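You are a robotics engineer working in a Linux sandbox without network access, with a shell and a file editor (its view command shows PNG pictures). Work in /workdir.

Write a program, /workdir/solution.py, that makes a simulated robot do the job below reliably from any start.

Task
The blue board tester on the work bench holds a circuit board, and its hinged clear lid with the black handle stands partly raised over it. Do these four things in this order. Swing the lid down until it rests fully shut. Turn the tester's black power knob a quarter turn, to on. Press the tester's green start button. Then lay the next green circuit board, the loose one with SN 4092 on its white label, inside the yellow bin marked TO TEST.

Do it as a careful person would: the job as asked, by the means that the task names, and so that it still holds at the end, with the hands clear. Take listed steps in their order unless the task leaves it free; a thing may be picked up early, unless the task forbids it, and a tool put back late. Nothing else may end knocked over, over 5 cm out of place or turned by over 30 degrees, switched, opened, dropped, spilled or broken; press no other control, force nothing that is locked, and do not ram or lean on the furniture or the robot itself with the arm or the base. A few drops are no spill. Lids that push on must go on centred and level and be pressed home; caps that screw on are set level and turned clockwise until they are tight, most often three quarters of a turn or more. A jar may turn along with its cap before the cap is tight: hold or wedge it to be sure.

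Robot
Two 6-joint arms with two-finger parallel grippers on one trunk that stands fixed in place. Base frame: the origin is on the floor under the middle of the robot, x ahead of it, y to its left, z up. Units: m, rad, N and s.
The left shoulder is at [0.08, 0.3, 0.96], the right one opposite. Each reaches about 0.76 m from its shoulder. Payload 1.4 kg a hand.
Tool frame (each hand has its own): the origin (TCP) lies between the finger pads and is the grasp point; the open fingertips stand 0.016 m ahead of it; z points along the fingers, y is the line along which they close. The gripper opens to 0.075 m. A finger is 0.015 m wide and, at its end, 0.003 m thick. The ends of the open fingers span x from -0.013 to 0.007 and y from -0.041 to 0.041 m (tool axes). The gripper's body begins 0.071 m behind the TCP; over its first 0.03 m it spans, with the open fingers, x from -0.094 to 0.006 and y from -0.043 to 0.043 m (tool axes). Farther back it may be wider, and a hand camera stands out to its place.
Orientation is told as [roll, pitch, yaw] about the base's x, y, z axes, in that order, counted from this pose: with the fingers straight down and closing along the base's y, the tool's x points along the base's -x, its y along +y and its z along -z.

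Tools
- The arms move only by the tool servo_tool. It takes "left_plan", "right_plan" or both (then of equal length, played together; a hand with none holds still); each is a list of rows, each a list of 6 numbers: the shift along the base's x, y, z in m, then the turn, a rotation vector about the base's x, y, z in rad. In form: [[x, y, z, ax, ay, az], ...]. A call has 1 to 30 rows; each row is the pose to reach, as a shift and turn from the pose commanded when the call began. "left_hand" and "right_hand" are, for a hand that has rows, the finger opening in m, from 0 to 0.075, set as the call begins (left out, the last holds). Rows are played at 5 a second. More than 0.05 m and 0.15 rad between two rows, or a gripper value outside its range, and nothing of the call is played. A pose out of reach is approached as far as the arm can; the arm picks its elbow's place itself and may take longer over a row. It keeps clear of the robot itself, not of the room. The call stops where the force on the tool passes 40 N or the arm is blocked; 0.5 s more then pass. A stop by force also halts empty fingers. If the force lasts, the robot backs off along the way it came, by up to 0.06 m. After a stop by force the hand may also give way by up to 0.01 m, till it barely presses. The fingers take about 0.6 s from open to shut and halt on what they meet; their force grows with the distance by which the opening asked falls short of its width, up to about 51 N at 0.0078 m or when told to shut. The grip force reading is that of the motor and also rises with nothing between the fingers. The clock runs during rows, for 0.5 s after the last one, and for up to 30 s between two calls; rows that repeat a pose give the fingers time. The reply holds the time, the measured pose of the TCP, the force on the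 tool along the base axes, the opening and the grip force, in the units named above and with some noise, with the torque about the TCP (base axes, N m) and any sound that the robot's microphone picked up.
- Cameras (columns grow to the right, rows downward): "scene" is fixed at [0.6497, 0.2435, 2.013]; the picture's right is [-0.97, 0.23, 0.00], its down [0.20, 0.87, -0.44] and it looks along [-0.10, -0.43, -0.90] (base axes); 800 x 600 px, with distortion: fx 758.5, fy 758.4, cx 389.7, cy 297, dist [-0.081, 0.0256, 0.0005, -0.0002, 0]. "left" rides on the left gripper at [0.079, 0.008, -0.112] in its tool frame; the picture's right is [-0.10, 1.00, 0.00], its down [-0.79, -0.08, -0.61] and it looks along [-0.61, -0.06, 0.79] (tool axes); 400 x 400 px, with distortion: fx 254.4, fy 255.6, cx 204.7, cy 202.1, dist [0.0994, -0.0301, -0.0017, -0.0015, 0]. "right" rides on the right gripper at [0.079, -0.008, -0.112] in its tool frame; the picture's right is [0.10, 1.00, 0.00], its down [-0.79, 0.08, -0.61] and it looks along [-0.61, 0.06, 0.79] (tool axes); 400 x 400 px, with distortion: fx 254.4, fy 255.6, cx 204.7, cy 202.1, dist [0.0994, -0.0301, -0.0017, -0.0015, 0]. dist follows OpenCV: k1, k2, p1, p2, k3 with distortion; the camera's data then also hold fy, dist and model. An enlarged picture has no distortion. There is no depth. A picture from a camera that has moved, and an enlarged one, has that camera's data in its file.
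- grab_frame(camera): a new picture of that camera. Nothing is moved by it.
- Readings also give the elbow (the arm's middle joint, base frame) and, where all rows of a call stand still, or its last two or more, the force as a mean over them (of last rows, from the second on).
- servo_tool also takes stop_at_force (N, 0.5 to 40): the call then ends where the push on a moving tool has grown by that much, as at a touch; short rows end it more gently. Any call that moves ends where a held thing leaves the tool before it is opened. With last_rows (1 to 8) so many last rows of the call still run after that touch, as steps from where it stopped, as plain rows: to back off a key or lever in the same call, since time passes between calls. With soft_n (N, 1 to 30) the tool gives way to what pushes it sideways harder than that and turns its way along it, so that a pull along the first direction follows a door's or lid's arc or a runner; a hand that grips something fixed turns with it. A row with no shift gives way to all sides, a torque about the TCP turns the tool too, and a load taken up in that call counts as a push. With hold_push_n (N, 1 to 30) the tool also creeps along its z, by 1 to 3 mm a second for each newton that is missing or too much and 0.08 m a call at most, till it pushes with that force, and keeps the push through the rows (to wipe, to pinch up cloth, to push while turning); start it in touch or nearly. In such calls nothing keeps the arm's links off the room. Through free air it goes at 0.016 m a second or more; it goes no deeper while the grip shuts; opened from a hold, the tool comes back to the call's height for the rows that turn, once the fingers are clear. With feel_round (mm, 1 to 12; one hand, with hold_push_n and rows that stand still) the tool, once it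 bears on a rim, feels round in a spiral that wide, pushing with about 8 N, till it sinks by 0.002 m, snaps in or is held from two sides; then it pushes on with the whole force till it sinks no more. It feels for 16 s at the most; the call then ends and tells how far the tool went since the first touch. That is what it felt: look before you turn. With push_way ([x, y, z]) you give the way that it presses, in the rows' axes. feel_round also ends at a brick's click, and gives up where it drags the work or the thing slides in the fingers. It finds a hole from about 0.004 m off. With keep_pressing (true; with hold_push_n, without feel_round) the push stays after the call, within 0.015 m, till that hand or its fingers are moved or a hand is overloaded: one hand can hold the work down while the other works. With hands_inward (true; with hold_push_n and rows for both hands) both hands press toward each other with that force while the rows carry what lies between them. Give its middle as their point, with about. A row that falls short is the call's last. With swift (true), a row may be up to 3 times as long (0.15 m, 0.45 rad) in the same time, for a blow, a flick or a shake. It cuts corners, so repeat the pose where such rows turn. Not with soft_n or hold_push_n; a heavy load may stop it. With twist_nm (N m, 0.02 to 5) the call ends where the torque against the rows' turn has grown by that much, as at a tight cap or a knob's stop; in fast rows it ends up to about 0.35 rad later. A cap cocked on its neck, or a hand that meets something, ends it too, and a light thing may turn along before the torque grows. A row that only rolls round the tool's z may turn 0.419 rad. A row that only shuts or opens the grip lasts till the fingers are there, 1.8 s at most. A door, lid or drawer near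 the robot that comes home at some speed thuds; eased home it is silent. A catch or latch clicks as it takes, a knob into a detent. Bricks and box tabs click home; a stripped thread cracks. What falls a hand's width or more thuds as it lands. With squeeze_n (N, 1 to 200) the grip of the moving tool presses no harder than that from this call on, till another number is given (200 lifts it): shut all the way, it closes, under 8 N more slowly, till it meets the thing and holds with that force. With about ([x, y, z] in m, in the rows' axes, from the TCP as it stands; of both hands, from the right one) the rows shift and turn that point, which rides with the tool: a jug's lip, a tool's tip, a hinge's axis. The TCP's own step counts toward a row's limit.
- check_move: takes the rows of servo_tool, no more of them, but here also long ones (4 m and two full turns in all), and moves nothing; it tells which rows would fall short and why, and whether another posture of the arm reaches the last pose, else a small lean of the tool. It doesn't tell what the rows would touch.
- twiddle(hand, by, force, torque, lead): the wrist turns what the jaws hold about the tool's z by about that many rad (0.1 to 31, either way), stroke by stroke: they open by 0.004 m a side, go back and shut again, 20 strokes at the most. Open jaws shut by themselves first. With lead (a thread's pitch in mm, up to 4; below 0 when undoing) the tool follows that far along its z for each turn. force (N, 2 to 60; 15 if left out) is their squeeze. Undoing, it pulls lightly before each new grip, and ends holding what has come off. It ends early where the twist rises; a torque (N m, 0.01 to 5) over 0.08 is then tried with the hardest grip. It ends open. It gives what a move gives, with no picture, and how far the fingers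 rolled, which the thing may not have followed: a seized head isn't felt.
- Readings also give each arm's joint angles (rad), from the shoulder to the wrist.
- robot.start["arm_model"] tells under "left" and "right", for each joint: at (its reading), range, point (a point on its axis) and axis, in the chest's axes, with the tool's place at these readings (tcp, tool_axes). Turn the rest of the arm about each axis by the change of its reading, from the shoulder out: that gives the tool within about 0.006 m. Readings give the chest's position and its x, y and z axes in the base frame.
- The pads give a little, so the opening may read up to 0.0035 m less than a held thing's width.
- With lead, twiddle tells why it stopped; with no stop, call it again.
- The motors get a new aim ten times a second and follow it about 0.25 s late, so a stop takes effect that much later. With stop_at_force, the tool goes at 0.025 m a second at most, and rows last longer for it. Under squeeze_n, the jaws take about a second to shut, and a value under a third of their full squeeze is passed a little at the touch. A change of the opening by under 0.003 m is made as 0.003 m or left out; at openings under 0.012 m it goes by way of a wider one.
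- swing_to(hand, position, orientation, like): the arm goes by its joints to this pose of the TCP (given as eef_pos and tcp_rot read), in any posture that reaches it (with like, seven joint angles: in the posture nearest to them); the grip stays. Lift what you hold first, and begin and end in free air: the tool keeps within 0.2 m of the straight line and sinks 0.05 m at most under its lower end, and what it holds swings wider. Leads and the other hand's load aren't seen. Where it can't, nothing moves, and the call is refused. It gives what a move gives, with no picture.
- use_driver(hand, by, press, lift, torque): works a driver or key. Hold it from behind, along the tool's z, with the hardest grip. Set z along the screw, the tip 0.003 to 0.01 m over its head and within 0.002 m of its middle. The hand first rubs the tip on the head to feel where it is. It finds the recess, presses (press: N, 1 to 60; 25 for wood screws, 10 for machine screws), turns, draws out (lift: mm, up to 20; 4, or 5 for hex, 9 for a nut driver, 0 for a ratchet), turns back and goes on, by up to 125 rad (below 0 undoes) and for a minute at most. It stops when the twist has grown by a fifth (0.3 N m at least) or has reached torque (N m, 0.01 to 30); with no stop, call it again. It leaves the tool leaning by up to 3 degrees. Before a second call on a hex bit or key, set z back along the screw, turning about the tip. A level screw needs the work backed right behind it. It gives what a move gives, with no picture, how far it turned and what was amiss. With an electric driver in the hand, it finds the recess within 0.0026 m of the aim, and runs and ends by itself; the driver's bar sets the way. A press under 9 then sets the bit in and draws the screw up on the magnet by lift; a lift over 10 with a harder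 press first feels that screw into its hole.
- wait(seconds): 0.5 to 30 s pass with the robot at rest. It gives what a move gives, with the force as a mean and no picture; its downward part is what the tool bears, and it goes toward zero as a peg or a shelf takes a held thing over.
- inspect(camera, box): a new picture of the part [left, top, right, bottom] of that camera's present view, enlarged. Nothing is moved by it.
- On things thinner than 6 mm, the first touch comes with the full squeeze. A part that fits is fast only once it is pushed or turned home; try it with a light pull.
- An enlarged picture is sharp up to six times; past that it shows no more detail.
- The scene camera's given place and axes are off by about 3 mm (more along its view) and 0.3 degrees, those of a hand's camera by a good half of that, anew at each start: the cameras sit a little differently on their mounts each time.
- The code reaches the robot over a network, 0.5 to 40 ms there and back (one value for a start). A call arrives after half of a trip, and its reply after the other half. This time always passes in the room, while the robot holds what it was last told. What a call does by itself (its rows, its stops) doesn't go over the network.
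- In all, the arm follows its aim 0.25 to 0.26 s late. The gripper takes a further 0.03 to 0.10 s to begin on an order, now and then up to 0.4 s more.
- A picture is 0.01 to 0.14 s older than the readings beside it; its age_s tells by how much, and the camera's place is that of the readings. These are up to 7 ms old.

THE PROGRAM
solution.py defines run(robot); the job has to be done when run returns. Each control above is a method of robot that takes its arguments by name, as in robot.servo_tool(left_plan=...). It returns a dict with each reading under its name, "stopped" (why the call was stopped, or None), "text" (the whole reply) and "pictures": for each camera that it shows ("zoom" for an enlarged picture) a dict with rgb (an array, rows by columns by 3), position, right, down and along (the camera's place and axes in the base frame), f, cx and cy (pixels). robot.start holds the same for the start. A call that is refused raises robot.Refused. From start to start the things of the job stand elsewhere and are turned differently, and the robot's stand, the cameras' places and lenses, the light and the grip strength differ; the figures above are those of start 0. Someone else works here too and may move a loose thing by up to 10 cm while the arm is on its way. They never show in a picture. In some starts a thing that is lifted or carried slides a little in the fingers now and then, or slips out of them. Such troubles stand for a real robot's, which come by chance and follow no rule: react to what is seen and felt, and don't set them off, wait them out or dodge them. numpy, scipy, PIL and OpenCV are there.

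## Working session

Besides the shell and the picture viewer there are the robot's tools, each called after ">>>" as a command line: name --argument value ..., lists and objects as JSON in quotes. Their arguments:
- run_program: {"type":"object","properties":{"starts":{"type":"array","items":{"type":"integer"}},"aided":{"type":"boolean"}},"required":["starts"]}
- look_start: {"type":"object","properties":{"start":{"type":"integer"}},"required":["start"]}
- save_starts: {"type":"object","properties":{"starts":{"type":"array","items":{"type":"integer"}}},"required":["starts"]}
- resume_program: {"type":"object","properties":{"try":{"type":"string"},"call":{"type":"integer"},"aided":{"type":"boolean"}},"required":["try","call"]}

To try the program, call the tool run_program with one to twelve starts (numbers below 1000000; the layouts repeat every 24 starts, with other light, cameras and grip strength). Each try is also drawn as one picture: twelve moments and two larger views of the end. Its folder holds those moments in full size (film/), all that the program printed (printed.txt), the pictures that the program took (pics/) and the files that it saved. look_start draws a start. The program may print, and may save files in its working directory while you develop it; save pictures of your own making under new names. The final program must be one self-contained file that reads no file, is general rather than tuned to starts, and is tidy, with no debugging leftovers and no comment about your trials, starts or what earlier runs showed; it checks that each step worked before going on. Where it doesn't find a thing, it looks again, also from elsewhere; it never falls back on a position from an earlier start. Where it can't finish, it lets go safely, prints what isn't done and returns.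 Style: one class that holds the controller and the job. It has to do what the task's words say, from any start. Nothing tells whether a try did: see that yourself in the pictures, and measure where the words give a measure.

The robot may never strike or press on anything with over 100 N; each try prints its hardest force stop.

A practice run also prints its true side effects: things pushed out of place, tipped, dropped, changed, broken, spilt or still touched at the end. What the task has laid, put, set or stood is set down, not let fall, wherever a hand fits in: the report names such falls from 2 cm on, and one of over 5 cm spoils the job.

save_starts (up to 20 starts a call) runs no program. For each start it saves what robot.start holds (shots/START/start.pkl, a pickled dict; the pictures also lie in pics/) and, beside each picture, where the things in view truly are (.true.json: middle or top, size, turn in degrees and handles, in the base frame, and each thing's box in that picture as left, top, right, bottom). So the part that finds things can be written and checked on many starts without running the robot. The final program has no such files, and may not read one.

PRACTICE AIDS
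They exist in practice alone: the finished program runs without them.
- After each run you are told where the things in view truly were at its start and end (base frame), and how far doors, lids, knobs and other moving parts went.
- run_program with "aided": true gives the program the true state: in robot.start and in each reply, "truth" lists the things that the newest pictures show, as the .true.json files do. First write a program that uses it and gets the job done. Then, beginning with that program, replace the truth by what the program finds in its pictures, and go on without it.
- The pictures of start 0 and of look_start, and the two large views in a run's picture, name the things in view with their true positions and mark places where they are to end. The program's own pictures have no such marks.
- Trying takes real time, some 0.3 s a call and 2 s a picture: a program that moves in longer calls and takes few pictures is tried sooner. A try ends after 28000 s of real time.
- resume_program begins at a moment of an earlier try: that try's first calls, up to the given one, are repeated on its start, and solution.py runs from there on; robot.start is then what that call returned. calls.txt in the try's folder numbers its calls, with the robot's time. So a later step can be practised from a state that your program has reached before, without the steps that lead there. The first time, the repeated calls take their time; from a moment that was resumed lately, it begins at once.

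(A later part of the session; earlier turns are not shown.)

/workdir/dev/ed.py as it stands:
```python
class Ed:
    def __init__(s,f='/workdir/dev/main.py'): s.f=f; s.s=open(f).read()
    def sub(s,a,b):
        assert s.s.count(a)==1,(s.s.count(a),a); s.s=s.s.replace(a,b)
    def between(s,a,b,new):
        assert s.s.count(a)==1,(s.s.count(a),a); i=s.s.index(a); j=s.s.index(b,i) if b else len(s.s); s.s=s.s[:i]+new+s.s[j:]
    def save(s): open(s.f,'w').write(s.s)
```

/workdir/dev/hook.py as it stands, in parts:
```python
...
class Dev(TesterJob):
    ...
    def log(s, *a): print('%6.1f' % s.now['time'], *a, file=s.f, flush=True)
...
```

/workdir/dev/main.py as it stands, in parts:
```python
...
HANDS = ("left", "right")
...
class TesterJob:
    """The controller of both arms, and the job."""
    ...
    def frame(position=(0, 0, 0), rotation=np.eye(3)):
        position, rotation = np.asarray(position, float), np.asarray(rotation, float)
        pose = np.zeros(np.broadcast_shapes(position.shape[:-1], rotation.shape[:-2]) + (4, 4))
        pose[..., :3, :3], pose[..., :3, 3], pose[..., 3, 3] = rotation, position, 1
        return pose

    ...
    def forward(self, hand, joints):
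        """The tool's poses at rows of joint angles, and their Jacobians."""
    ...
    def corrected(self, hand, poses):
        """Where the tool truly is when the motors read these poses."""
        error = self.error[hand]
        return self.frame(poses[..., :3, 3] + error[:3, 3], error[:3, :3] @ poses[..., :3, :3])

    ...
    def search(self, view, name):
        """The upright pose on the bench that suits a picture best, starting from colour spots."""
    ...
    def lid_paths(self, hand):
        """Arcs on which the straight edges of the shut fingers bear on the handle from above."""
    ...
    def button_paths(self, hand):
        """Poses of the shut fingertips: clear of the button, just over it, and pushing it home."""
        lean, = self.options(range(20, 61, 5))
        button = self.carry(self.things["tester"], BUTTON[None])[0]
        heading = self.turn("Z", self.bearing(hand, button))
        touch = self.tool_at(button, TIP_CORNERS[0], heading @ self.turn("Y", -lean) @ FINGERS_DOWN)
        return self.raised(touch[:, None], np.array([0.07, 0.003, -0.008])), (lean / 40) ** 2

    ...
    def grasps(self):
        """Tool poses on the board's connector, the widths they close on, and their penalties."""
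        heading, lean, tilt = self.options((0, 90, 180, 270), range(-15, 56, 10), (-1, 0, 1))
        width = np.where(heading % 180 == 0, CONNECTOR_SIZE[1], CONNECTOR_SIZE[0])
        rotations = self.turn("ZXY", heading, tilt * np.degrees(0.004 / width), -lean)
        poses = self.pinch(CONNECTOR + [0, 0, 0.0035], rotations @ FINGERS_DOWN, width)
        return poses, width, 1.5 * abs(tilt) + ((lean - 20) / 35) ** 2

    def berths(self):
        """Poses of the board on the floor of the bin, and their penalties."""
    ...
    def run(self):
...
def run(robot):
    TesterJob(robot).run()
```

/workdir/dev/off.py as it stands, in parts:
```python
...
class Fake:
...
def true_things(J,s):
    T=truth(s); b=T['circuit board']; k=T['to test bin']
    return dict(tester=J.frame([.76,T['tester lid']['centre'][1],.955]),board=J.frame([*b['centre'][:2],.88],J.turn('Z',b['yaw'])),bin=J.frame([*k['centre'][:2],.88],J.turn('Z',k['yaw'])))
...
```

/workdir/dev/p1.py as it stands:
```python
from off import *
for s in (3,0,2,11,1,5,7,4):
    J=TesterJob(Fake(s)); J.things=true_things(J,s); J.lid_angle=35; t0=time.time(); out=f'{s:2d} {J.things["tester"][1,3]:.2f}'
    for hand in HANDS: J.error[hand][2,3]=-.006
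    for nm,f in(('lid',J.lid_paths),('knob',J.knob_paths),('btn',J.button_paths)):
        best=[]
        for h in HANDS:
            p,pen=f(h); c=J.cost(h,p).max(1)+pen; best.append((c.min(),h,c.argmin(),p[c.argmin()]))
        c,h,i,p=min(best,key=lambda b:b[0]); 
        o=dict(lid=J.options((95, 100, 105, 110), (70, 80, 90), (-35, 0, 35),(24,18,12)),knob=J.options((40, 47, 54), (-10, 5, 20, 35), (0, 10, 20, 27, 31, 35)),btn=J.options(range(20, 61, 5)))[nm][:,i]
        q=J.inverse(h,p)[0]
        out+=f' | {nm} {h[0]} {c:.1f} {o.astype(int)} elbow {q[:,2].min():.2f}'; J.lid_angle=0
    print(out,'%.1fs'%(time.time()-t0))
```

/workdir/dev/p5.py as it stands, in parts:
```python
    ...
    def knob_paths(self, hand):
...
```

```bash
cd /workdir/dev; cat > p6.py <<'E'
from off import *
def new(damp,iters=30):
  def inverse(self, hand, poses):
        chain, error = self.chains[hand], self.error[hand]
        poses = np.reshape(poses, (-1, 4, 4))
        places = poses[:, :3, 3] - error[:3, 3]
        rotations = error[:3, :3].T @ poses[:, :3, :3]
        weights = np.repeat([1, 0.06], 3)
        joints = np.tile([0, 0.4, 1.4, 0.6, 1.57, 0], (len(poses), 1))
        miss, todo, trial = np.zeros(len(poses)), np.arange(len(poses)), joints.copy()
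        for _ in range(iters):
            reached, slopes = self.forward(hand, trial)
            twist = Rotation.from_matrix(rotations[todo] @ np.swapaxes(reached[:, :3, :3], 1, 2))
            rest = np.c_[places[todo] - reached[:, :3, 3], twist.as_rotvec()] * weights
            joints[todo], miss[todo] = trial, np.linalg.norm(rest, axis=1)
            slopes = slopes * weights
            damping = (1e-5 + damp * miss[todo])[:, None, None] * np.eye(6)
            normal, pull = slopes @ np.swapaxes(slopes, 1, 2) + damping, slopes @ rest[..., None]
            wish = trial + np.linalg.solve(normal, pull)[..., 0]
            within = np.clip(wish, chain["low"], chain["high"])
            held = 100 * (within != wish)[..., None]
            step = np.linalg.solve(normal + held * np.eye(6), pull + held * (within - trial)[..., None])[..., 0]
            size = abs(step).max(1)
            trial = np.clip(trial + step / np.maximum(1, size / 0.5)[:, None], chain["low"], chain["high"])
            todo, trial = todo[size > 1e-4], trial[size > 1e-4]
            if not len(todo):
                break
        return joints, miss
  return inverse
def truemiss(J,h,q,p):
    r=J.corrected(h,J.forward(h,q)[0]); return np.linalg.norm(np.c_[(r-p)[:,:3,3],.06*Rotation.from_matrix(r[:,:3,:3]@p[:,:3,:3].transpose(0,2,1)).as_rotvec()],axis=1)
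V={'old':TesterJob.inverse,'d0':new(0),'d.02':new(.02),'d.05':new(.05),'d.1':new(.1),'d.2':new(.2),'d.05x60':new(.05,60)}
M={k:[] for k in V}; T=dict.fromkeys(V,0); Q={k:[] for k in V}
rng=np.random.default_rng(0)
for s in range(0,24,2):
    J=TesterJob(Fake(s)); J.things=true_things(J,s); J.lid_angle=35
    for h in HANDS:
        J.error[h]=J.frame(rng.normal(size=3)*.008,Rotation.from_rotvec(rng.normal(size=3)*.02).as_matrix())
        g=J.grasps()[0]; b=J.berths()[0]
        P=np.concatenate([x.reshape(-1,4,4) for x in (J.lid_paths(h)[0][::3],J.knob_paths(h)[0][::2],J.button_paths(h)[0],J.things['board']@g,b[::40,None]@g[::3])])
        for k,f in V.items():
            t=time.time(); q,m=f(J,h,P); T[k]+=time.time()-t; M[k].append(truemiss(J,h,q,P)); Q[k].append(q)
M={k:np.concatenate(v) for k,v in M.items()}; Q={k:np.concatenate(v) for k,v in Q.items()}; B=np.min(list(M.values()),0)
for k in V:
    ex=M[k]-B; near=B<.012; ok=(B<1e-4)&(M['old']<1e-3)&(M[k]<1e-3)
    print(k,'time %.1f'%T[k],'n',near.sum(),'excess>1mm',(ex[near]>1e-3).sum(),'>5mm',(ex[near]>5e-3).sum(),'reachable missed',((B<1e-4)&(M[k]>1e-3)).sum(),'other branch',(abs(Q[k]-Q['old']).max(1)[ok]>.2).sum(),'median miss um',np.median(M[k][B<1e-4])*1e6)
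E
python3 p6.py
```

```text
old time 2.0 n 13033 excess>1mm 1947 >5mm 1159 reachable missed 0 other branch 0 median miss um 0.9472897155787983
d0 time 2.1 n 13033 excess>1mm 1630 >5mm 1558 reachable missed 0 other branch 0 median miss um 0.4104405824762216
d.02 time 1.5 n 13033 excess>1mm 89 >5mm 55 reachable missed 0 other branch 0 median miss um 0.42837077981622246
d.05 time 1.7 n 13033 excess>1mm 21 >5mm 3 reachable missed 0 other branch 0 median miss um 0.46900994212685787
d.1 time 1.9 n 13033 excess>1mm 0 >5mm 0 reachable missed 0 other branch 0 median miss um 0.43543585110446786
d.2 time 2.4 n 13033 excess>1mm 66 >5mm 0 reachable missed 6 other branch 0 median miss um 0.45305460172444306
d.05x60 time 2.4 n 13033 excess>1mm 21 >5mm 3 reachable missed 0 other branch 0 median miss um 0.46900994212685787
```

```bash
cd /workdir/dev; python3 - <<'E'
from ed import Ed
e=Ed()
e.between('''        miss, todo = np.zeros(len(poses)), np.arange(len(poses))
''','''        return joints, miss
''','''        miss, todo, trial = np.zeros(len(poses)), np.arange(len(poses)), joints.copy()
        for _ in range(30):
            reached, slopes = self.forward(hand, trial)
            twist = Rotation.from_matrix(rotations[todo] @ np.swapaxes(reached[:, :3, :3], 1, 2))
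            rest = np.c_[places[todo] - reached[:, :3, 3], twist.as_rotvec()] * weights
            joints[todo], miss[todo] = trial, np.linalg.norm(rest, axis=1)
            slopes = slopes * weights
            damping = np.multiply.outer(1e-5 + 0.1 * miss[todo], np.eye(6))
            normal, pull = slopes @ np.swapaxes(slopes, 1, 2) + damping, slopes @ rest[..., None]
            wish = trial + np.linalg.solve(normal, pull)[..., 0]
            allowed = np.clip(wish, chain["low"], chain["high"])
            held = 100 * (allowed != wish)[..., None]          # pins a joint at its limit
            step = np.linalg.solve(normal + held * np.eye(6),
                                   pull + held * (allowed - trial)[..., None])[..., 0]
            size = abs(step).max(1)
            step /= np.maximum(1, size / 0.5)[:, None]
            trial = np.clip(trial + step, chain["low"], chain["high"])
            todo, trial = todo[size > 1e-4], trial[size > 1e-4]
            if not len(todo):
                break
''')
e.save()
E
python3 p4.py; python3 p1.py; cat p3.py
```

```text
zero left 4.7 71 [0.1 0.2 0.2 0.2 0.2 0.1 0.0 0.0 0.0 0.0 0.0 0.1 0.3 1.3] [0.0 0.0 0.0 0.0 0.0 0.0 0.0 0.0 0.0 0.0 0.0 0.0 0.0 0.0] elbow 0.48 room 21.0
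   pos [0.0 0.0 0.0 0.0 0.0 0.0 0.0 0.0 0.0 0.0 0.0 0.0 0.0 0.0] rot [0.0 0.0 0.0 0.0 0.0 0.0 0.0 0.0 0.0 0.0 0.0 0.0 0.0 0.0]
   q [[0.49, 0.86, 0.82, 0.58, 1.94, 0.27], [0.44, 0.81, 0.91, 0.56, 1.53, -0.74], [0.31, 1.02, 0.48, 1.0, 1.0, -1.51]]
   best [0.0 0.0 0.0 0.0 0.0 0.0 0.0 0.0 0.0 0.0 0.0 0.0 0.0 0.0]
shift left 6.2 71 [0.1 0.2 0.3 0.3 0.2 0.1 0.1 0.0 0.0 0.0 0.0 0.1 0.5 2.9] [0.0 0.0 0.0 0.0 0.0 0.0 0.0 0.0 0.0 0.0 0.0 0.0 0.0 0.5] elbow 0.35 room 21.0
   pos [0.0 0.0 0.0 0.0 0.0 0.0 0.0 0.0 0.0 0.0 0.0 0.0 0.0 0.1] rot [0.0 0.0 0.0 0.0 0.0 0.0 0.0 0.0 0.0 0.0 0.0 0.0 0.0 0.5]
   q [[0.46, 0.89, 0.8, 0.56, 1.92, 0.25], [0.41, 0.84, 0.88, 0.56, 1.51, -0.75], [0.28, 1.1, 0.35, 1.05, 0.98, -1.53]]
   best [0.0 0.0 0.0 0.0 0.0 0.0 0.0 0.0 0.0 0.0 0.0 0.0 0.0 0.5]
measured left 8.6 71 [0.3 0.4 0.6 0.6 0.5 0.3 0.2 0.1 0.1 0.1 0.1 0.4 1.2 5.2] [0.0 0.0 0.0 0.0 0.0 0.0 0.0 0.0 0.0 0.0 0.0 0.0 0.0 2.1] elbow 0.35 room 21.0
   pos [0.0 0.0 0.0 0.0 0.0 0.0 0.0 0.0 0.0 0.0 0.0 0.0 0.0 0.5] rot [0.0 0.0 0.0 0.0 0.0 0.0 0.0 0.0 0.0 0.0 0.0 0.0 0.0 1.9]
   q [[0.46, 0.92, 0.72, 0.63, 1.91, 0.24], [0.41, 0.88, 0.8, 0.63, 1.5, -0.76], [0.28, 1.1, 0.35, 1.05, 0.98, -1.53]]
   best [0.0 0.0 0.0 0.0 0.0 0.0 0.0 0.0 0.0 0.0 0.0 0.0 0.0 2.1]
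 3 -0.25 | lid r 0.8 [100  70   0  24] elbow 0.68 | knob r 3.8 [47 20 35] elbow 0.83 | btn r 2.1 [50] elbow 0.63 0.3s
 0 -0.20 | lid r 0.9 [100  70   0  24] elbow 0.59 | knob r 3.9 [54  5 31] elbow 0.61 | btn r 2.0 [55] elbow 0.82 0.4s
 2 -0.15 | lid r 1.3 [105  70   0  24] elbow 0.62 | knob r 4.2 [54  5 31] elbow 0.56 | btn r 2.9 [55] elbow 0.57 0.3s
11 -0.10 | lid r 1.9 [110  70   0  24] elbow 0.50 | knob r 5.5 [54  5 35] elbow 0.63 | btn l 3.5 [60] elbow 0.47 0.3s
 1 0.15 | lid l 1.3 [105  70   0  24] elbow 0.62 | knob l 6.0 [54 35 35] elbow 0.35 | btn l 1.7 [50] elbow 0.81 0.3s
 5 0.15 | lid l 1.3 [105  70   0  24] elbow 0.61 | knob l 6.1 [54 35 35] elbow 0.35 | btn l 1.7 [50] elbow 0.81 0.3s
 7 -0.20 | lid r 0.9 [100  70   0  24] elbow 0.59 | knob r 3.9 [54  5 31] elbow 0.61 | btn r 2.0 [55] elbow 0.81 0.3s
 4 0.15 | lid l 1.3 [105  70   0  24] elbow 0.62 | knob l 6.0 [54 35 35] elbow 0.35 | btn l 1.7 [50] elbow 0.81 0.3s
from off import *
import sys
rng=np.random.default_rng(int(sys.argv[1])); N=int(sys.argv[2])
J=TesterJob(Fake(0)); C=np.linalg.inv(J.reading('right'))@J.view(J.robot.start['pictures']['right'])['camera']
cam=J.view(J.robot.start['pictures']['right'],'right')
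g,w,_=J.grasps(); out=[]
for n in range(N):
    if n<24 and sys.argv[1]=='0': J.things=true_things(J,n)
    else:
        while 1:
            k=np.array([rng.uniform(.385,.54),rng.uniform(-.5,.15)]); b=np.array([rng.uniform(.365,.55),k[1]+rng.uniform(0,.42)])
            if np.linalg.norm(k-b)>.155 and -.3<b[1]<.5: break
        ty=np.clip(round((k[1]+rng.uniform(-.05,.35))/.05)*.05,-.25,.35)
        J.things=dict(tester=J.frame([.76,ty,.955]),board=J.frame([*b,.88],J.turn('Z',rng.uniform(0,360))),bin=J.frame([*k,.88],J.turn('Z',rng.uniform(0,360))))
    B=J.things['board']; costs=np.array([J.route_costs(h,B[None])[0] for h in HANDS]); s,i=np.unravel_index(costs.argmin(),costs.shape); h=HANDS[s]; pose=B@g[i]
    J.now[h+'_finger_gap']=w[i]+OPENING
    def seen(p):
        v=dict(cam,camera=p@C); return np.isfinite(J.sample(v,0,J.outline(v,J.models['board'],B)[1])).mean()
    new=J.lookout(h,pose); old=J.raised(pose@J.frame([.01,0,-.06]),.065)
    out.append((costs.min(),seen(old),seen(new),seen(J.raised(pose,.03)),J.cost(h,new[None],J.gap(h))[0],J.cost(h,old[None],J.gap(h))[0]))
    if costs.min()>14 or out[-1][2]<.4 or out[-1][4]>5: print(n,h,'ty %.2f'%J.things['tester'][1,3],(B[:2,3]*1e3).round(),'%.0f'%J.yaw(B),(J.things['bin'][:2,3]*1e3).round(),'%.0f'%J.yaw(J.things['bin']),np.round(out[-1],2).tolist())
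o=np.array(out); print('quantiles'); [print(q,np.round(np.quantile(o,q,axis=0),2).tolist()) for q in(0,.05,.5,.95,1)]
```

```bash
cd /workdir; for s in 11209 12322; do echo == $s; awk '/FIT .* bin/{n++} n>=2' runs/021_start$s/log.txt | grep -v SLACK | cut -c1-230; done
```

```text
== 11209
 111.7   FIT 19 bin None seen 1.00 m 1.00 d [-0.9 -1.4 -1.2] [-0.0 -0.1  1.6] at [ 444.0 -211.4  877.7] 157.7
 111.7   FIT 20 board None seen 0.78 m 0.93 d [-1.3 -0.6  0.2] [0.0 0.0 1.2] at [470.2  86.8 879.1] 18.3
 115.5 r grip/pick_up n 6 p [ 213.6 -482.5 1017.9] err [-0.8  1.3 -1.2] r0.7 F [0 0 1] gap 39.9    (0.0, 90.0, -0.0, [0.473, 0.091, 0.887], 18.0, 0)
 119.9 r transit/pick_up n 19 p [ 461.9 -256.1 1004.6] err [  73.5 -352.7   26.1] r33.0 F [-5 -1 -2] gap 39.9    (0.0, 90.0, -0.0, [0.473, 0.091, 0.887], 18.0, 0)
 124.2 r transit/pick_up n 19 p [390.1  99.8 980.7] err [1.7 3.2 2.2] r0.7 F [ 0 -2  0] gap 39.9    (0.0, 90.0, -0.0, [0.473, 0.091, 0.887], 18.0, 0)
 124.2   FIT 21 board right seen 0.78 m 0.77 d [2.9 8.1 7.5] [ 0.7 -2.1  0.7] at [476.8  97.1 889.2] 19.0
 124.2   FIT 22 board right seen 0.78 m 0.77 d [-17.3 -11.0   5.0] [-0.1 -2.4  3.9] at [478.6  97.6 888.2] 17.6
 124.2   ERROR True [-3.2 -8.2 -7.3] [-0.7  2.1 -0.7]
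 126.6 r line/close_in n 7 p [444.0 114.8 965.2] err [1.2 0.2 1.6] r0.4 F [-2 -2  0] gap 39.9    (0.0, 90.0, -0.0, [0.473, 0.091, 0.887], 18.0, 0)
 128.3 r line/close_in n 6 p [441.2 113.5 926.5] err [-1.6 -1.1 -2.1] r0.6 F [0 1 2] gap 39.9    (0.0, 90.0, -0.0, [0.527, 0.088, 0.887], 29.0, 0)
 128.3   FIT 23 board right seen 0.73 m 0.59 d [34.7 -0.6  5.9] [-3.4  2.5  2.9] at [504.1  84.8 885.1] 21.2
 128.3   FIT 24 board right seen 0.80 m 0.60 d [ 5.3  0.4 -0.9] [-0.9  0.7 -0.2] at [529.7  81.9 877.4] 28.2
 128.3   ERROR False [-3.2 -8.2 -7.3] [-0.7  2.1 -0.7]
 130.7 r grip/pick_up n 6 p [444.3 121.7 933.5] err [-1.7 -1.1 -2.4] r0.6 F [0 1 2] gap 39.9    (0.0, 90.0, -0.0, [0.527, 0.088, 0.887], 29.0, 0)
 132.6 r line/pick_up n 7 p [443.8 114.3 999.8] err [ 1.0 -0.3  1.2] r0.2 F [-7 -9 -4] gap 39.9    (0.0, 90.0, -0.0, [0.527, 0.088, 0.887], 29.0, 0)
 137.0 r transit/park n 19 p [ 495.1 -250.8 1021.3] err [280.7 233.0   2.2] r44.3 F [5 0 2] gap 39.9    (0.0, 90.0, -0.0, [0.527, 0.088, 0.887], 29.0, 0)
 141.3 r transit/park n 19 p [ 212.6 -481.0 1018.0] err [-1.8  2.8 -1.1] r0.3 F [ 2 -1  1] gap 39.9    (0.0, 90.0, -0.0, [0.527, 0.088, 0.887], 29.0, 0)
 142.0   FIT 25 bin None seen 1.00 m 1.00 d [-1.5 -0.7 -1.1] [ 0.0 -0.1  1.1] at [ 444.0 -211.4  877.7] 157.8
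 142.0   FIT 26 board None seen 0.78 m 0.94 d [-1.2 -0.5 -0.1] [0.0 0.0 0.5] at [524.3  83.3 878.8] 29.3
 145.3 r grip/pick_up n 6 p [ 212.3 -481.1 1017.8] err [-2.1  2.7 -1.3] r0.3 F [ 2 -1  1] gap 39.9    (0.0, 90.0, -0.0, [0.527, 0.088, 0.887], 29.0, 0)
 149.6 r transit/pick_up n 19 p [ 476.3 -276.6 1004.3] err [  34.2 -353.9   25.8] r37.0 F [-4 -1 -2] gap 39.9    (0.0, 90.0, -0.0, [0.527, 0.088, 0.887], 29.0, 0)
 153.9 r transit/pick_up n 19 p [442.2  78.5 980.6] err [0.1 1.2 2.1] r0.4 F [-4 -5  0] gap 39.9    (0.0, 90.0, -0.0, [0.527, 0.088, 0.887], 29.0, 0)
 153.9   FIT 27 board right seen 0.78 m 0.84 d [2.9 7.4 6.8] [ 0.9 -2.5  0.9] at [531.4  93.7 889.4] 30.3
 153.9   FIT 28 board right seen 0.78 m 0.81 d [-18.2  -6.7   5.2] [ 0.8 -2.5 -1.2] at [532.2  94.0 889.0] 30.0
 153.9   ERROR True [-3.4 -7.4 -6.5] [-0.9  2.5 -0.9]
 156.4 r line/close_in n 7 p [492.9 105.6 965.1] err [0.9 0.2 1.5] r0.2 F [-5 -6 -2] gap 39.9    (0.0, 90.0, -0.0, [0.527, 0.088, 0.887], 29.0, 0)
 158.2 r line/close_in n 6 p [491.1 105.5 925.2] err [-0.9  0.1 -3.4] r0.2 F [3 3 2] gap 39.9    (0.0, 90.0, -0.0, [0.527, 0.088, 0.887], 29.0, 0)
 158.2   FIT 29 board right seen 0.78 m 0.83 d [2.0 1.9 2.0] [-0.5 -0.0 -0.5] at [526.0  84.5 881.1] 28.8
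 158.2   FIT 30 board right seen 0.85 m 0.82 d [-1.7  2.4  2.1] [-0.4 -0.0 -1.8] at [526.0  84.5 881.1] 28.9
 158.2   ERROR True [-5.2 -9.1 -8.6] [-0.5  2.5 -0.6]
 160.7 r line/close_in n 7 p [490.4 105.3 910.2] err [-1.6 -0.1 -2.4] r0.2 F [-1  0  2] gap 39.9    (0.0, 90.0, -0.0, [0.527, 0.088, 0.887], 29.0, 0)
 162.6 r line/close_in n 7 p [492.5 103.9 897.1] err [ 0.5 -1.5 -1.5] r0.4 F [1 1 0] gap 39.9    (0.0, 90.0, -0.0, [0.527, 0.088, 0.887], 29.0, 0)
 165.5 r grip/close_in n 6 p [492.9 104.0 897.0] err [ 0.9 -1.4 -1.6] r0.4 F [-2 -2  1] gap 16.2    (0.0, 90.0, -0.0, [0.528, 0.086, 0.887], 29.0, 0)
 168.0 r line/pick_up n 10 p [490.6 106.3 976.2] err [-1.4  0.9 -2.4] r0.7 F [-4 -6 -2] gap 16.2    (0.0, 90.0, -0.0, [0.526, 0.089, 0.965], 30.0, 1)
 168.0   FIT 31 board right seen 0.61 m 0.76 d [-5.0 -0.5  2.4] [ 0.2 -0.1 -1.0] at [517.5  83.5 958.6] 28.8
 172.6 r transit/put_down n 19 p [ 423.4 -213.7  987.4] err [-1.8 -1.3 -2.4] r0.9 F [-1  1  0] gap 16.2    (0.0, 90.0, -0.0, [0.462, -0.207, 0.98], 68.0, 15)
 172.6   BINMOVED False
 172.6   FIT 32 board right seen 0.61 m 0.75 d [-3.3  0.4  1.3] [-2.2 -2.2 -5.1] at [ 453.5 -222.3  969.8] 62.3
 174.8 r transit/put_down n 7 p [ 432.3 -201.1  982.6] err [-0.7  0.2 -0.9] r0.3 F [-5  1 -2] gap 16.2    (0.0, 90.0, -0.0, [0.471, -0.193, 0.975], 74.0, 13)
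 177.9 r line/put_down n 13 p [ 436.6 -201.0  903.6] err [3.6 0.3 5.1] r1.0 F [-1  0  5] gap 16.2    (0.0, 90.0, -0.0, [0.476, -0.191, 0.898], 74.0, 12)
 180.2 r grip/let_go n 6 p [ 436.6 -200.7  904.1] err [3.6 0.6 5.6] r1.1 F [1 0 0] gap 32.1    (0.0, 90.0, -0.0, [0.475, -0.192, 0.891], 72.0, 0)
 182.3 r line/lift n 8 p [ 433.7 -202.5  995.0] err [ 0.7 -1.2  1.5] r0.6 F [-5  0 -3] gap 32.1    (0.0, 90.0, -0.0, [0.475, -0.192, 0.891], 72.0, 0)
 186.5 r transit/park n 18 p [ 352.6 -392.0 1012.8] err [138.2  91.7  -6.3] r63.2 F [ 3 -2  2] gap 32.1    (0.0, 90.0, -0.0, [0.475, -0.192, 0.891], 72.0, 0)
 190.6 r transit/park n 18 p [ 213.1 -484.2 1020.8] err [-1.3 -0.5  1.7] r0.4 F [ 2 -1  1] gap 32.1    (0.0, 90.0, -0.0, [0.475, -0.192, 0.891], 72.0, 0)
 191.3   FIT 33 bin None seen 1.00 m 1.00 d [-0.5 -0.6 -1.1] [ 0.0 -0.1  0.4] at [ 447.9 -209.5  877.8] 158.2
 191.3   FIT 34 board None seen 0.73 m 0.96 d [-1.7  1.6  1.2] [0.0 0.0 0.8] at [ 473.0 -196.1  884.1] 72.3
== 12322
 107.8   FIT 19 bin None seen 1.00 m 1.00 d [-0.4 -0.5 -4.1] [-0.1 -0.0  0.2] at [450.7 -74.8 882.1] 7.1
 107.8   FIT 20 board None seen 0.86 m 0.94 d [1.0 1.2 2.2] [0.0 0.0 0.4] at [376.0 257.8 888.4] -24.2
 112.0 l grip/pick_up n 6 p [ 212.0  483.2 1019.8] err [-2.1 -0.7  0.8] r0.3 F [0 0 0] gap 40.1    (-0.0, 89.7, -0.0, [0.379, 0.255, 0.887], -24.0, 0)
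 116.7 l transit/pick_up n 21 p [ 327.3  318.3 1000.2] err [ 0.7 -0.2  3.8] r0.5 F [0 1 1] gap 40.1    (-0.0, 89.7, -0.0, [0.379, 0.255, 0.887], -24.0, 0)
 116.7   FIT 21 board left seen 0.86 m 0.65 d [-4.6 -5.0 -2.4] [-0.4 -1.6  0.5] at [375.2 252.5 885.7] -23.8
 116.7   FIT 22 board left seen 0.86 m 0.65 d [-2.6  0.8 -1.8] [-0.1 -1.8 -1.1] at [374.9 252.6 886.0] -23.4
 116.7   ERROR True [ 0.8  7.5 14.5] [ 0.2  0.9 -0.6]
 119.1 l line/close_in n 7 p [377.0 297.4 975.2] err [1.3 1.1 3.4] r0.4 F [0 2 1] gap 40.1    (-0.0, 89.7, -0.0, [0.379, 0.255, 0.887], -24.0, 0)
 120.8 l line/close_in n 6 p [377.6 296.8 941.0] err [1.9 0.5 4.2] r0.6 F [0 1 1] gap 40.1    (-0.0, 89.7, -0.0, [0.379, 0.255, 0.887], -24.0, 0)
 120.8   FIT 23 board left seen 0.85 m 0.85 d [2.8 4.4 3.8] [-0.5  1.2 -0.6] at [377.3 261.8 890.4] -24.8
 120.8   FIT 24 board left seen 0.85 m 0.85 d [0.4 4.3 4.0] [-0.4  1.2 -2.5] at [377.1 262.0 890.5] -24.6
 120.8   ERROR True [-1.9  3.1 10.6] [ 0.7 -0.4 -0.0]
 123.1 l line/close_in n 6 p [377.6 296.2 923.4] err [ 1.9 -0.1  2.6] r0.5 F [-1 -1  1] gap 40.1    (-0.0, 89.7, -0.0, [0.379, 0.255, 0.887], -24.0, 0)
 124.6 l settle/settle n 5 p [377.1 296.6 923.0] err [1.4 0.3 2.2] r0.5 F [0 0 1] gap 40.1    (-0.0, 89.7, -0.0, [0.379, 0.255, 0.887], -24.0, 0)
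 126.3 l line/close_in n 6 p [375.1 296.3 907.6] err [-0.6 -0.0  0.8] r0.1 F [-1  0  2] gap 40.1    (-0.0, 89.7, -0.0, [0.379, 0.255, 0.887], -24.0, 0)
 129.3 l grip/close_in n 6 p [375.9 296.4 906.0] err [ 0.2  0.1 -0.8] r0.1 F [-1  1  1] gap 16.0    (-0.0, 89.7, -0.0, [0.38, 0.255, 0.887], -24.0, 0)
 131.8 l line/pick_up n 10 p [376.0 297.3 987.4] err [0.3 1.0 0.6] r0.2 F [ 0 -1 -2] gap 16.0    (-0.0, 89.7, -0.0, [0.38, 0.255, 0.968], -24.0, 0)
 131.8   FIT 25 board left seen 0.59 m 0.77 d [2.5 2.4 2.2] [ 0.6  3.3 -3.6] at [375.3 261.6 968.6] -27.7
 136.5 l transit/put_down n 20 p [464.8 -65.8 992.0] err [-0.9  2.1  3.5] r0.4 F [-6  4 -2] gap 16.0    (-0.0, 89.7, -0.0, [0.436, -0.096, 0.97], -79.0, 3)
 136.5   BINMOVED False
 136.5   FIT 26 board left seen 0.59 m 0.72 d [-1.0  1.9  0.0] [-1.1 -0.2  1.2] at [435.1 -85.8 974.0] -81.3
 138.4 l transit/put_down n 5 p [466.8 -67.7 987.9] err [0.1 2.2 4.5] r0.5 F [-2  2 -1] gap 16.0    (-0.0, 89.7, -0.0, [0.438, -0.097, 0.965], -80.0, 2)
 139.9 l settle/settle n 5 p [468.4 -70.8 983.5] err [ 1.7 -0.9  0.1] r0.3 F [-5  5 -2] gap 16.0    (-0.0, 89.7, -0.0, [0.439, -0.1, 0.96], -80.0, 2)
 143.0 l line/put_down n 13 p [465.6 -74.2 913.3] err [-1.1 -4.3 14.9] r1.9 F [ 4 -3  6] gap 16.1    (-0.0, 89.7, -0.0, [0.436, -0.103, 0.892], -81.0, 3)
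 145.3 l grip/let_go n 6 p [465.8 -73.8 914.0] err [-0.9 -3.9 15.6] r2.0 F [ 1 -1  1] gap 32.1    (-0.0, 89.7, -0.0, [0.435, -0.103, 0.891], -81.0, 0)
 147.5 l line/lift n 8 p [464.6 -69.4 994.5] err [-2.1  0.5  1.1] r0.4 F [-6  4 -3] gap 32.1    (-0.0, 89.7, -0.0, [0.435, -0.102, 0.891], -81.0, 0)
 152.0 l transit/park n 20 p [ 468.7  299.9 1074.8] err [ 254.6 -183.9   55.8] r71.3 F [6 0 2] gap 32.1    (-0.0, 89.7, -0.0, [0.435, -0.102, 0.891], -81.0, 0)
 156.5 l transit/park n 20 p [ 215.6  482.9 1019.8] err [ 1.5 -0.9  0.8] r0.5 F [0 0 2] gap 32.1    (-0.0, 89.7, -0.0, [0.435, -0.102, 0.891], -81.0, 0)
 157.2   FIT 27 bin None seen 1.00 m 1.00 d [ 0.3 -0.8 -3.3] [-0.1 -0.0 -0.6] at [451.0 -74.7 882.9] 7.1
 157.2   FIT 28 board None seen 0.86 m 0.93 d [ 0.4  2.0 -0.4] [ 0.0  0.0 -0.2] at [431.0 -99.6 889.8] -80.8
```

```bash
cd /workdir; cat dev/mont.py; ls runs | cut -d_ -f1 | sort | uniq -c | tr '\n' ' '; python3 - <<'E'
import glob,re
out=[]
for d in sorted(glob.glob('runs/019_*'))+['runs/021_start11209','runs/021_start12322']:
    L=open(d+'/log.txt').read().split('\n')
    for i,l in enumerate(L):
        if 'BINMOVED False' in l:
            m=re.search(r'FIT (\d+) board',L[i+1])
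            if m: out.append(f'{d}/fit_{int(m.group(1)):02d}_board.jpg')
import subprocess; subprocess.run(['python3','dev/mont.py','dev/m.png','5','380']+out); print(len(out))
E
```

```text
import sys,cv2,numpy as np,os
out=sys.argv[1]; cols=int(sys.argv[2]); h=int(sys.argv[3]); fs=sys.argv[4:]
ims=[]
for f in fs:
    im=cv2.imread(f); s=h/im.shape[0]
    im=cv2.resize(im,None,fx=s,fy=s,interpolation=cv2.INTER_AREA if s<1 else cv2.INTER_CUBIC)
    im=cv2.resize(im,(im.shape[1],h))
    cv2.putText(im,'/'.join([f.split('/')[1] if f.startswith('runs') else '',os.path.basename(f)[:-4]]),(4,14),0,.45,(0,0,255),1); ims.append(im)
w=max(i.shape[1] for i in ims)
ims=[np.pad(i,((0,0),(0,w-i.shape[1]),(0,0))) for i in ims]
while len(ims)%cols: ims.append(np.zeros_like(ims[0]))
cv2.imwrite(out,np.vstack([np.hstack(ims[i:i+cols]) for i in range(0,len(ims),cols)]))
      2 003       6 004       1 005       1 006       1 007       1 008       1 009       6 010       1 011       1 012       6 013      10 014       8 015      12 016      10 017       8 018      12 019      12 020       3 021 14
```

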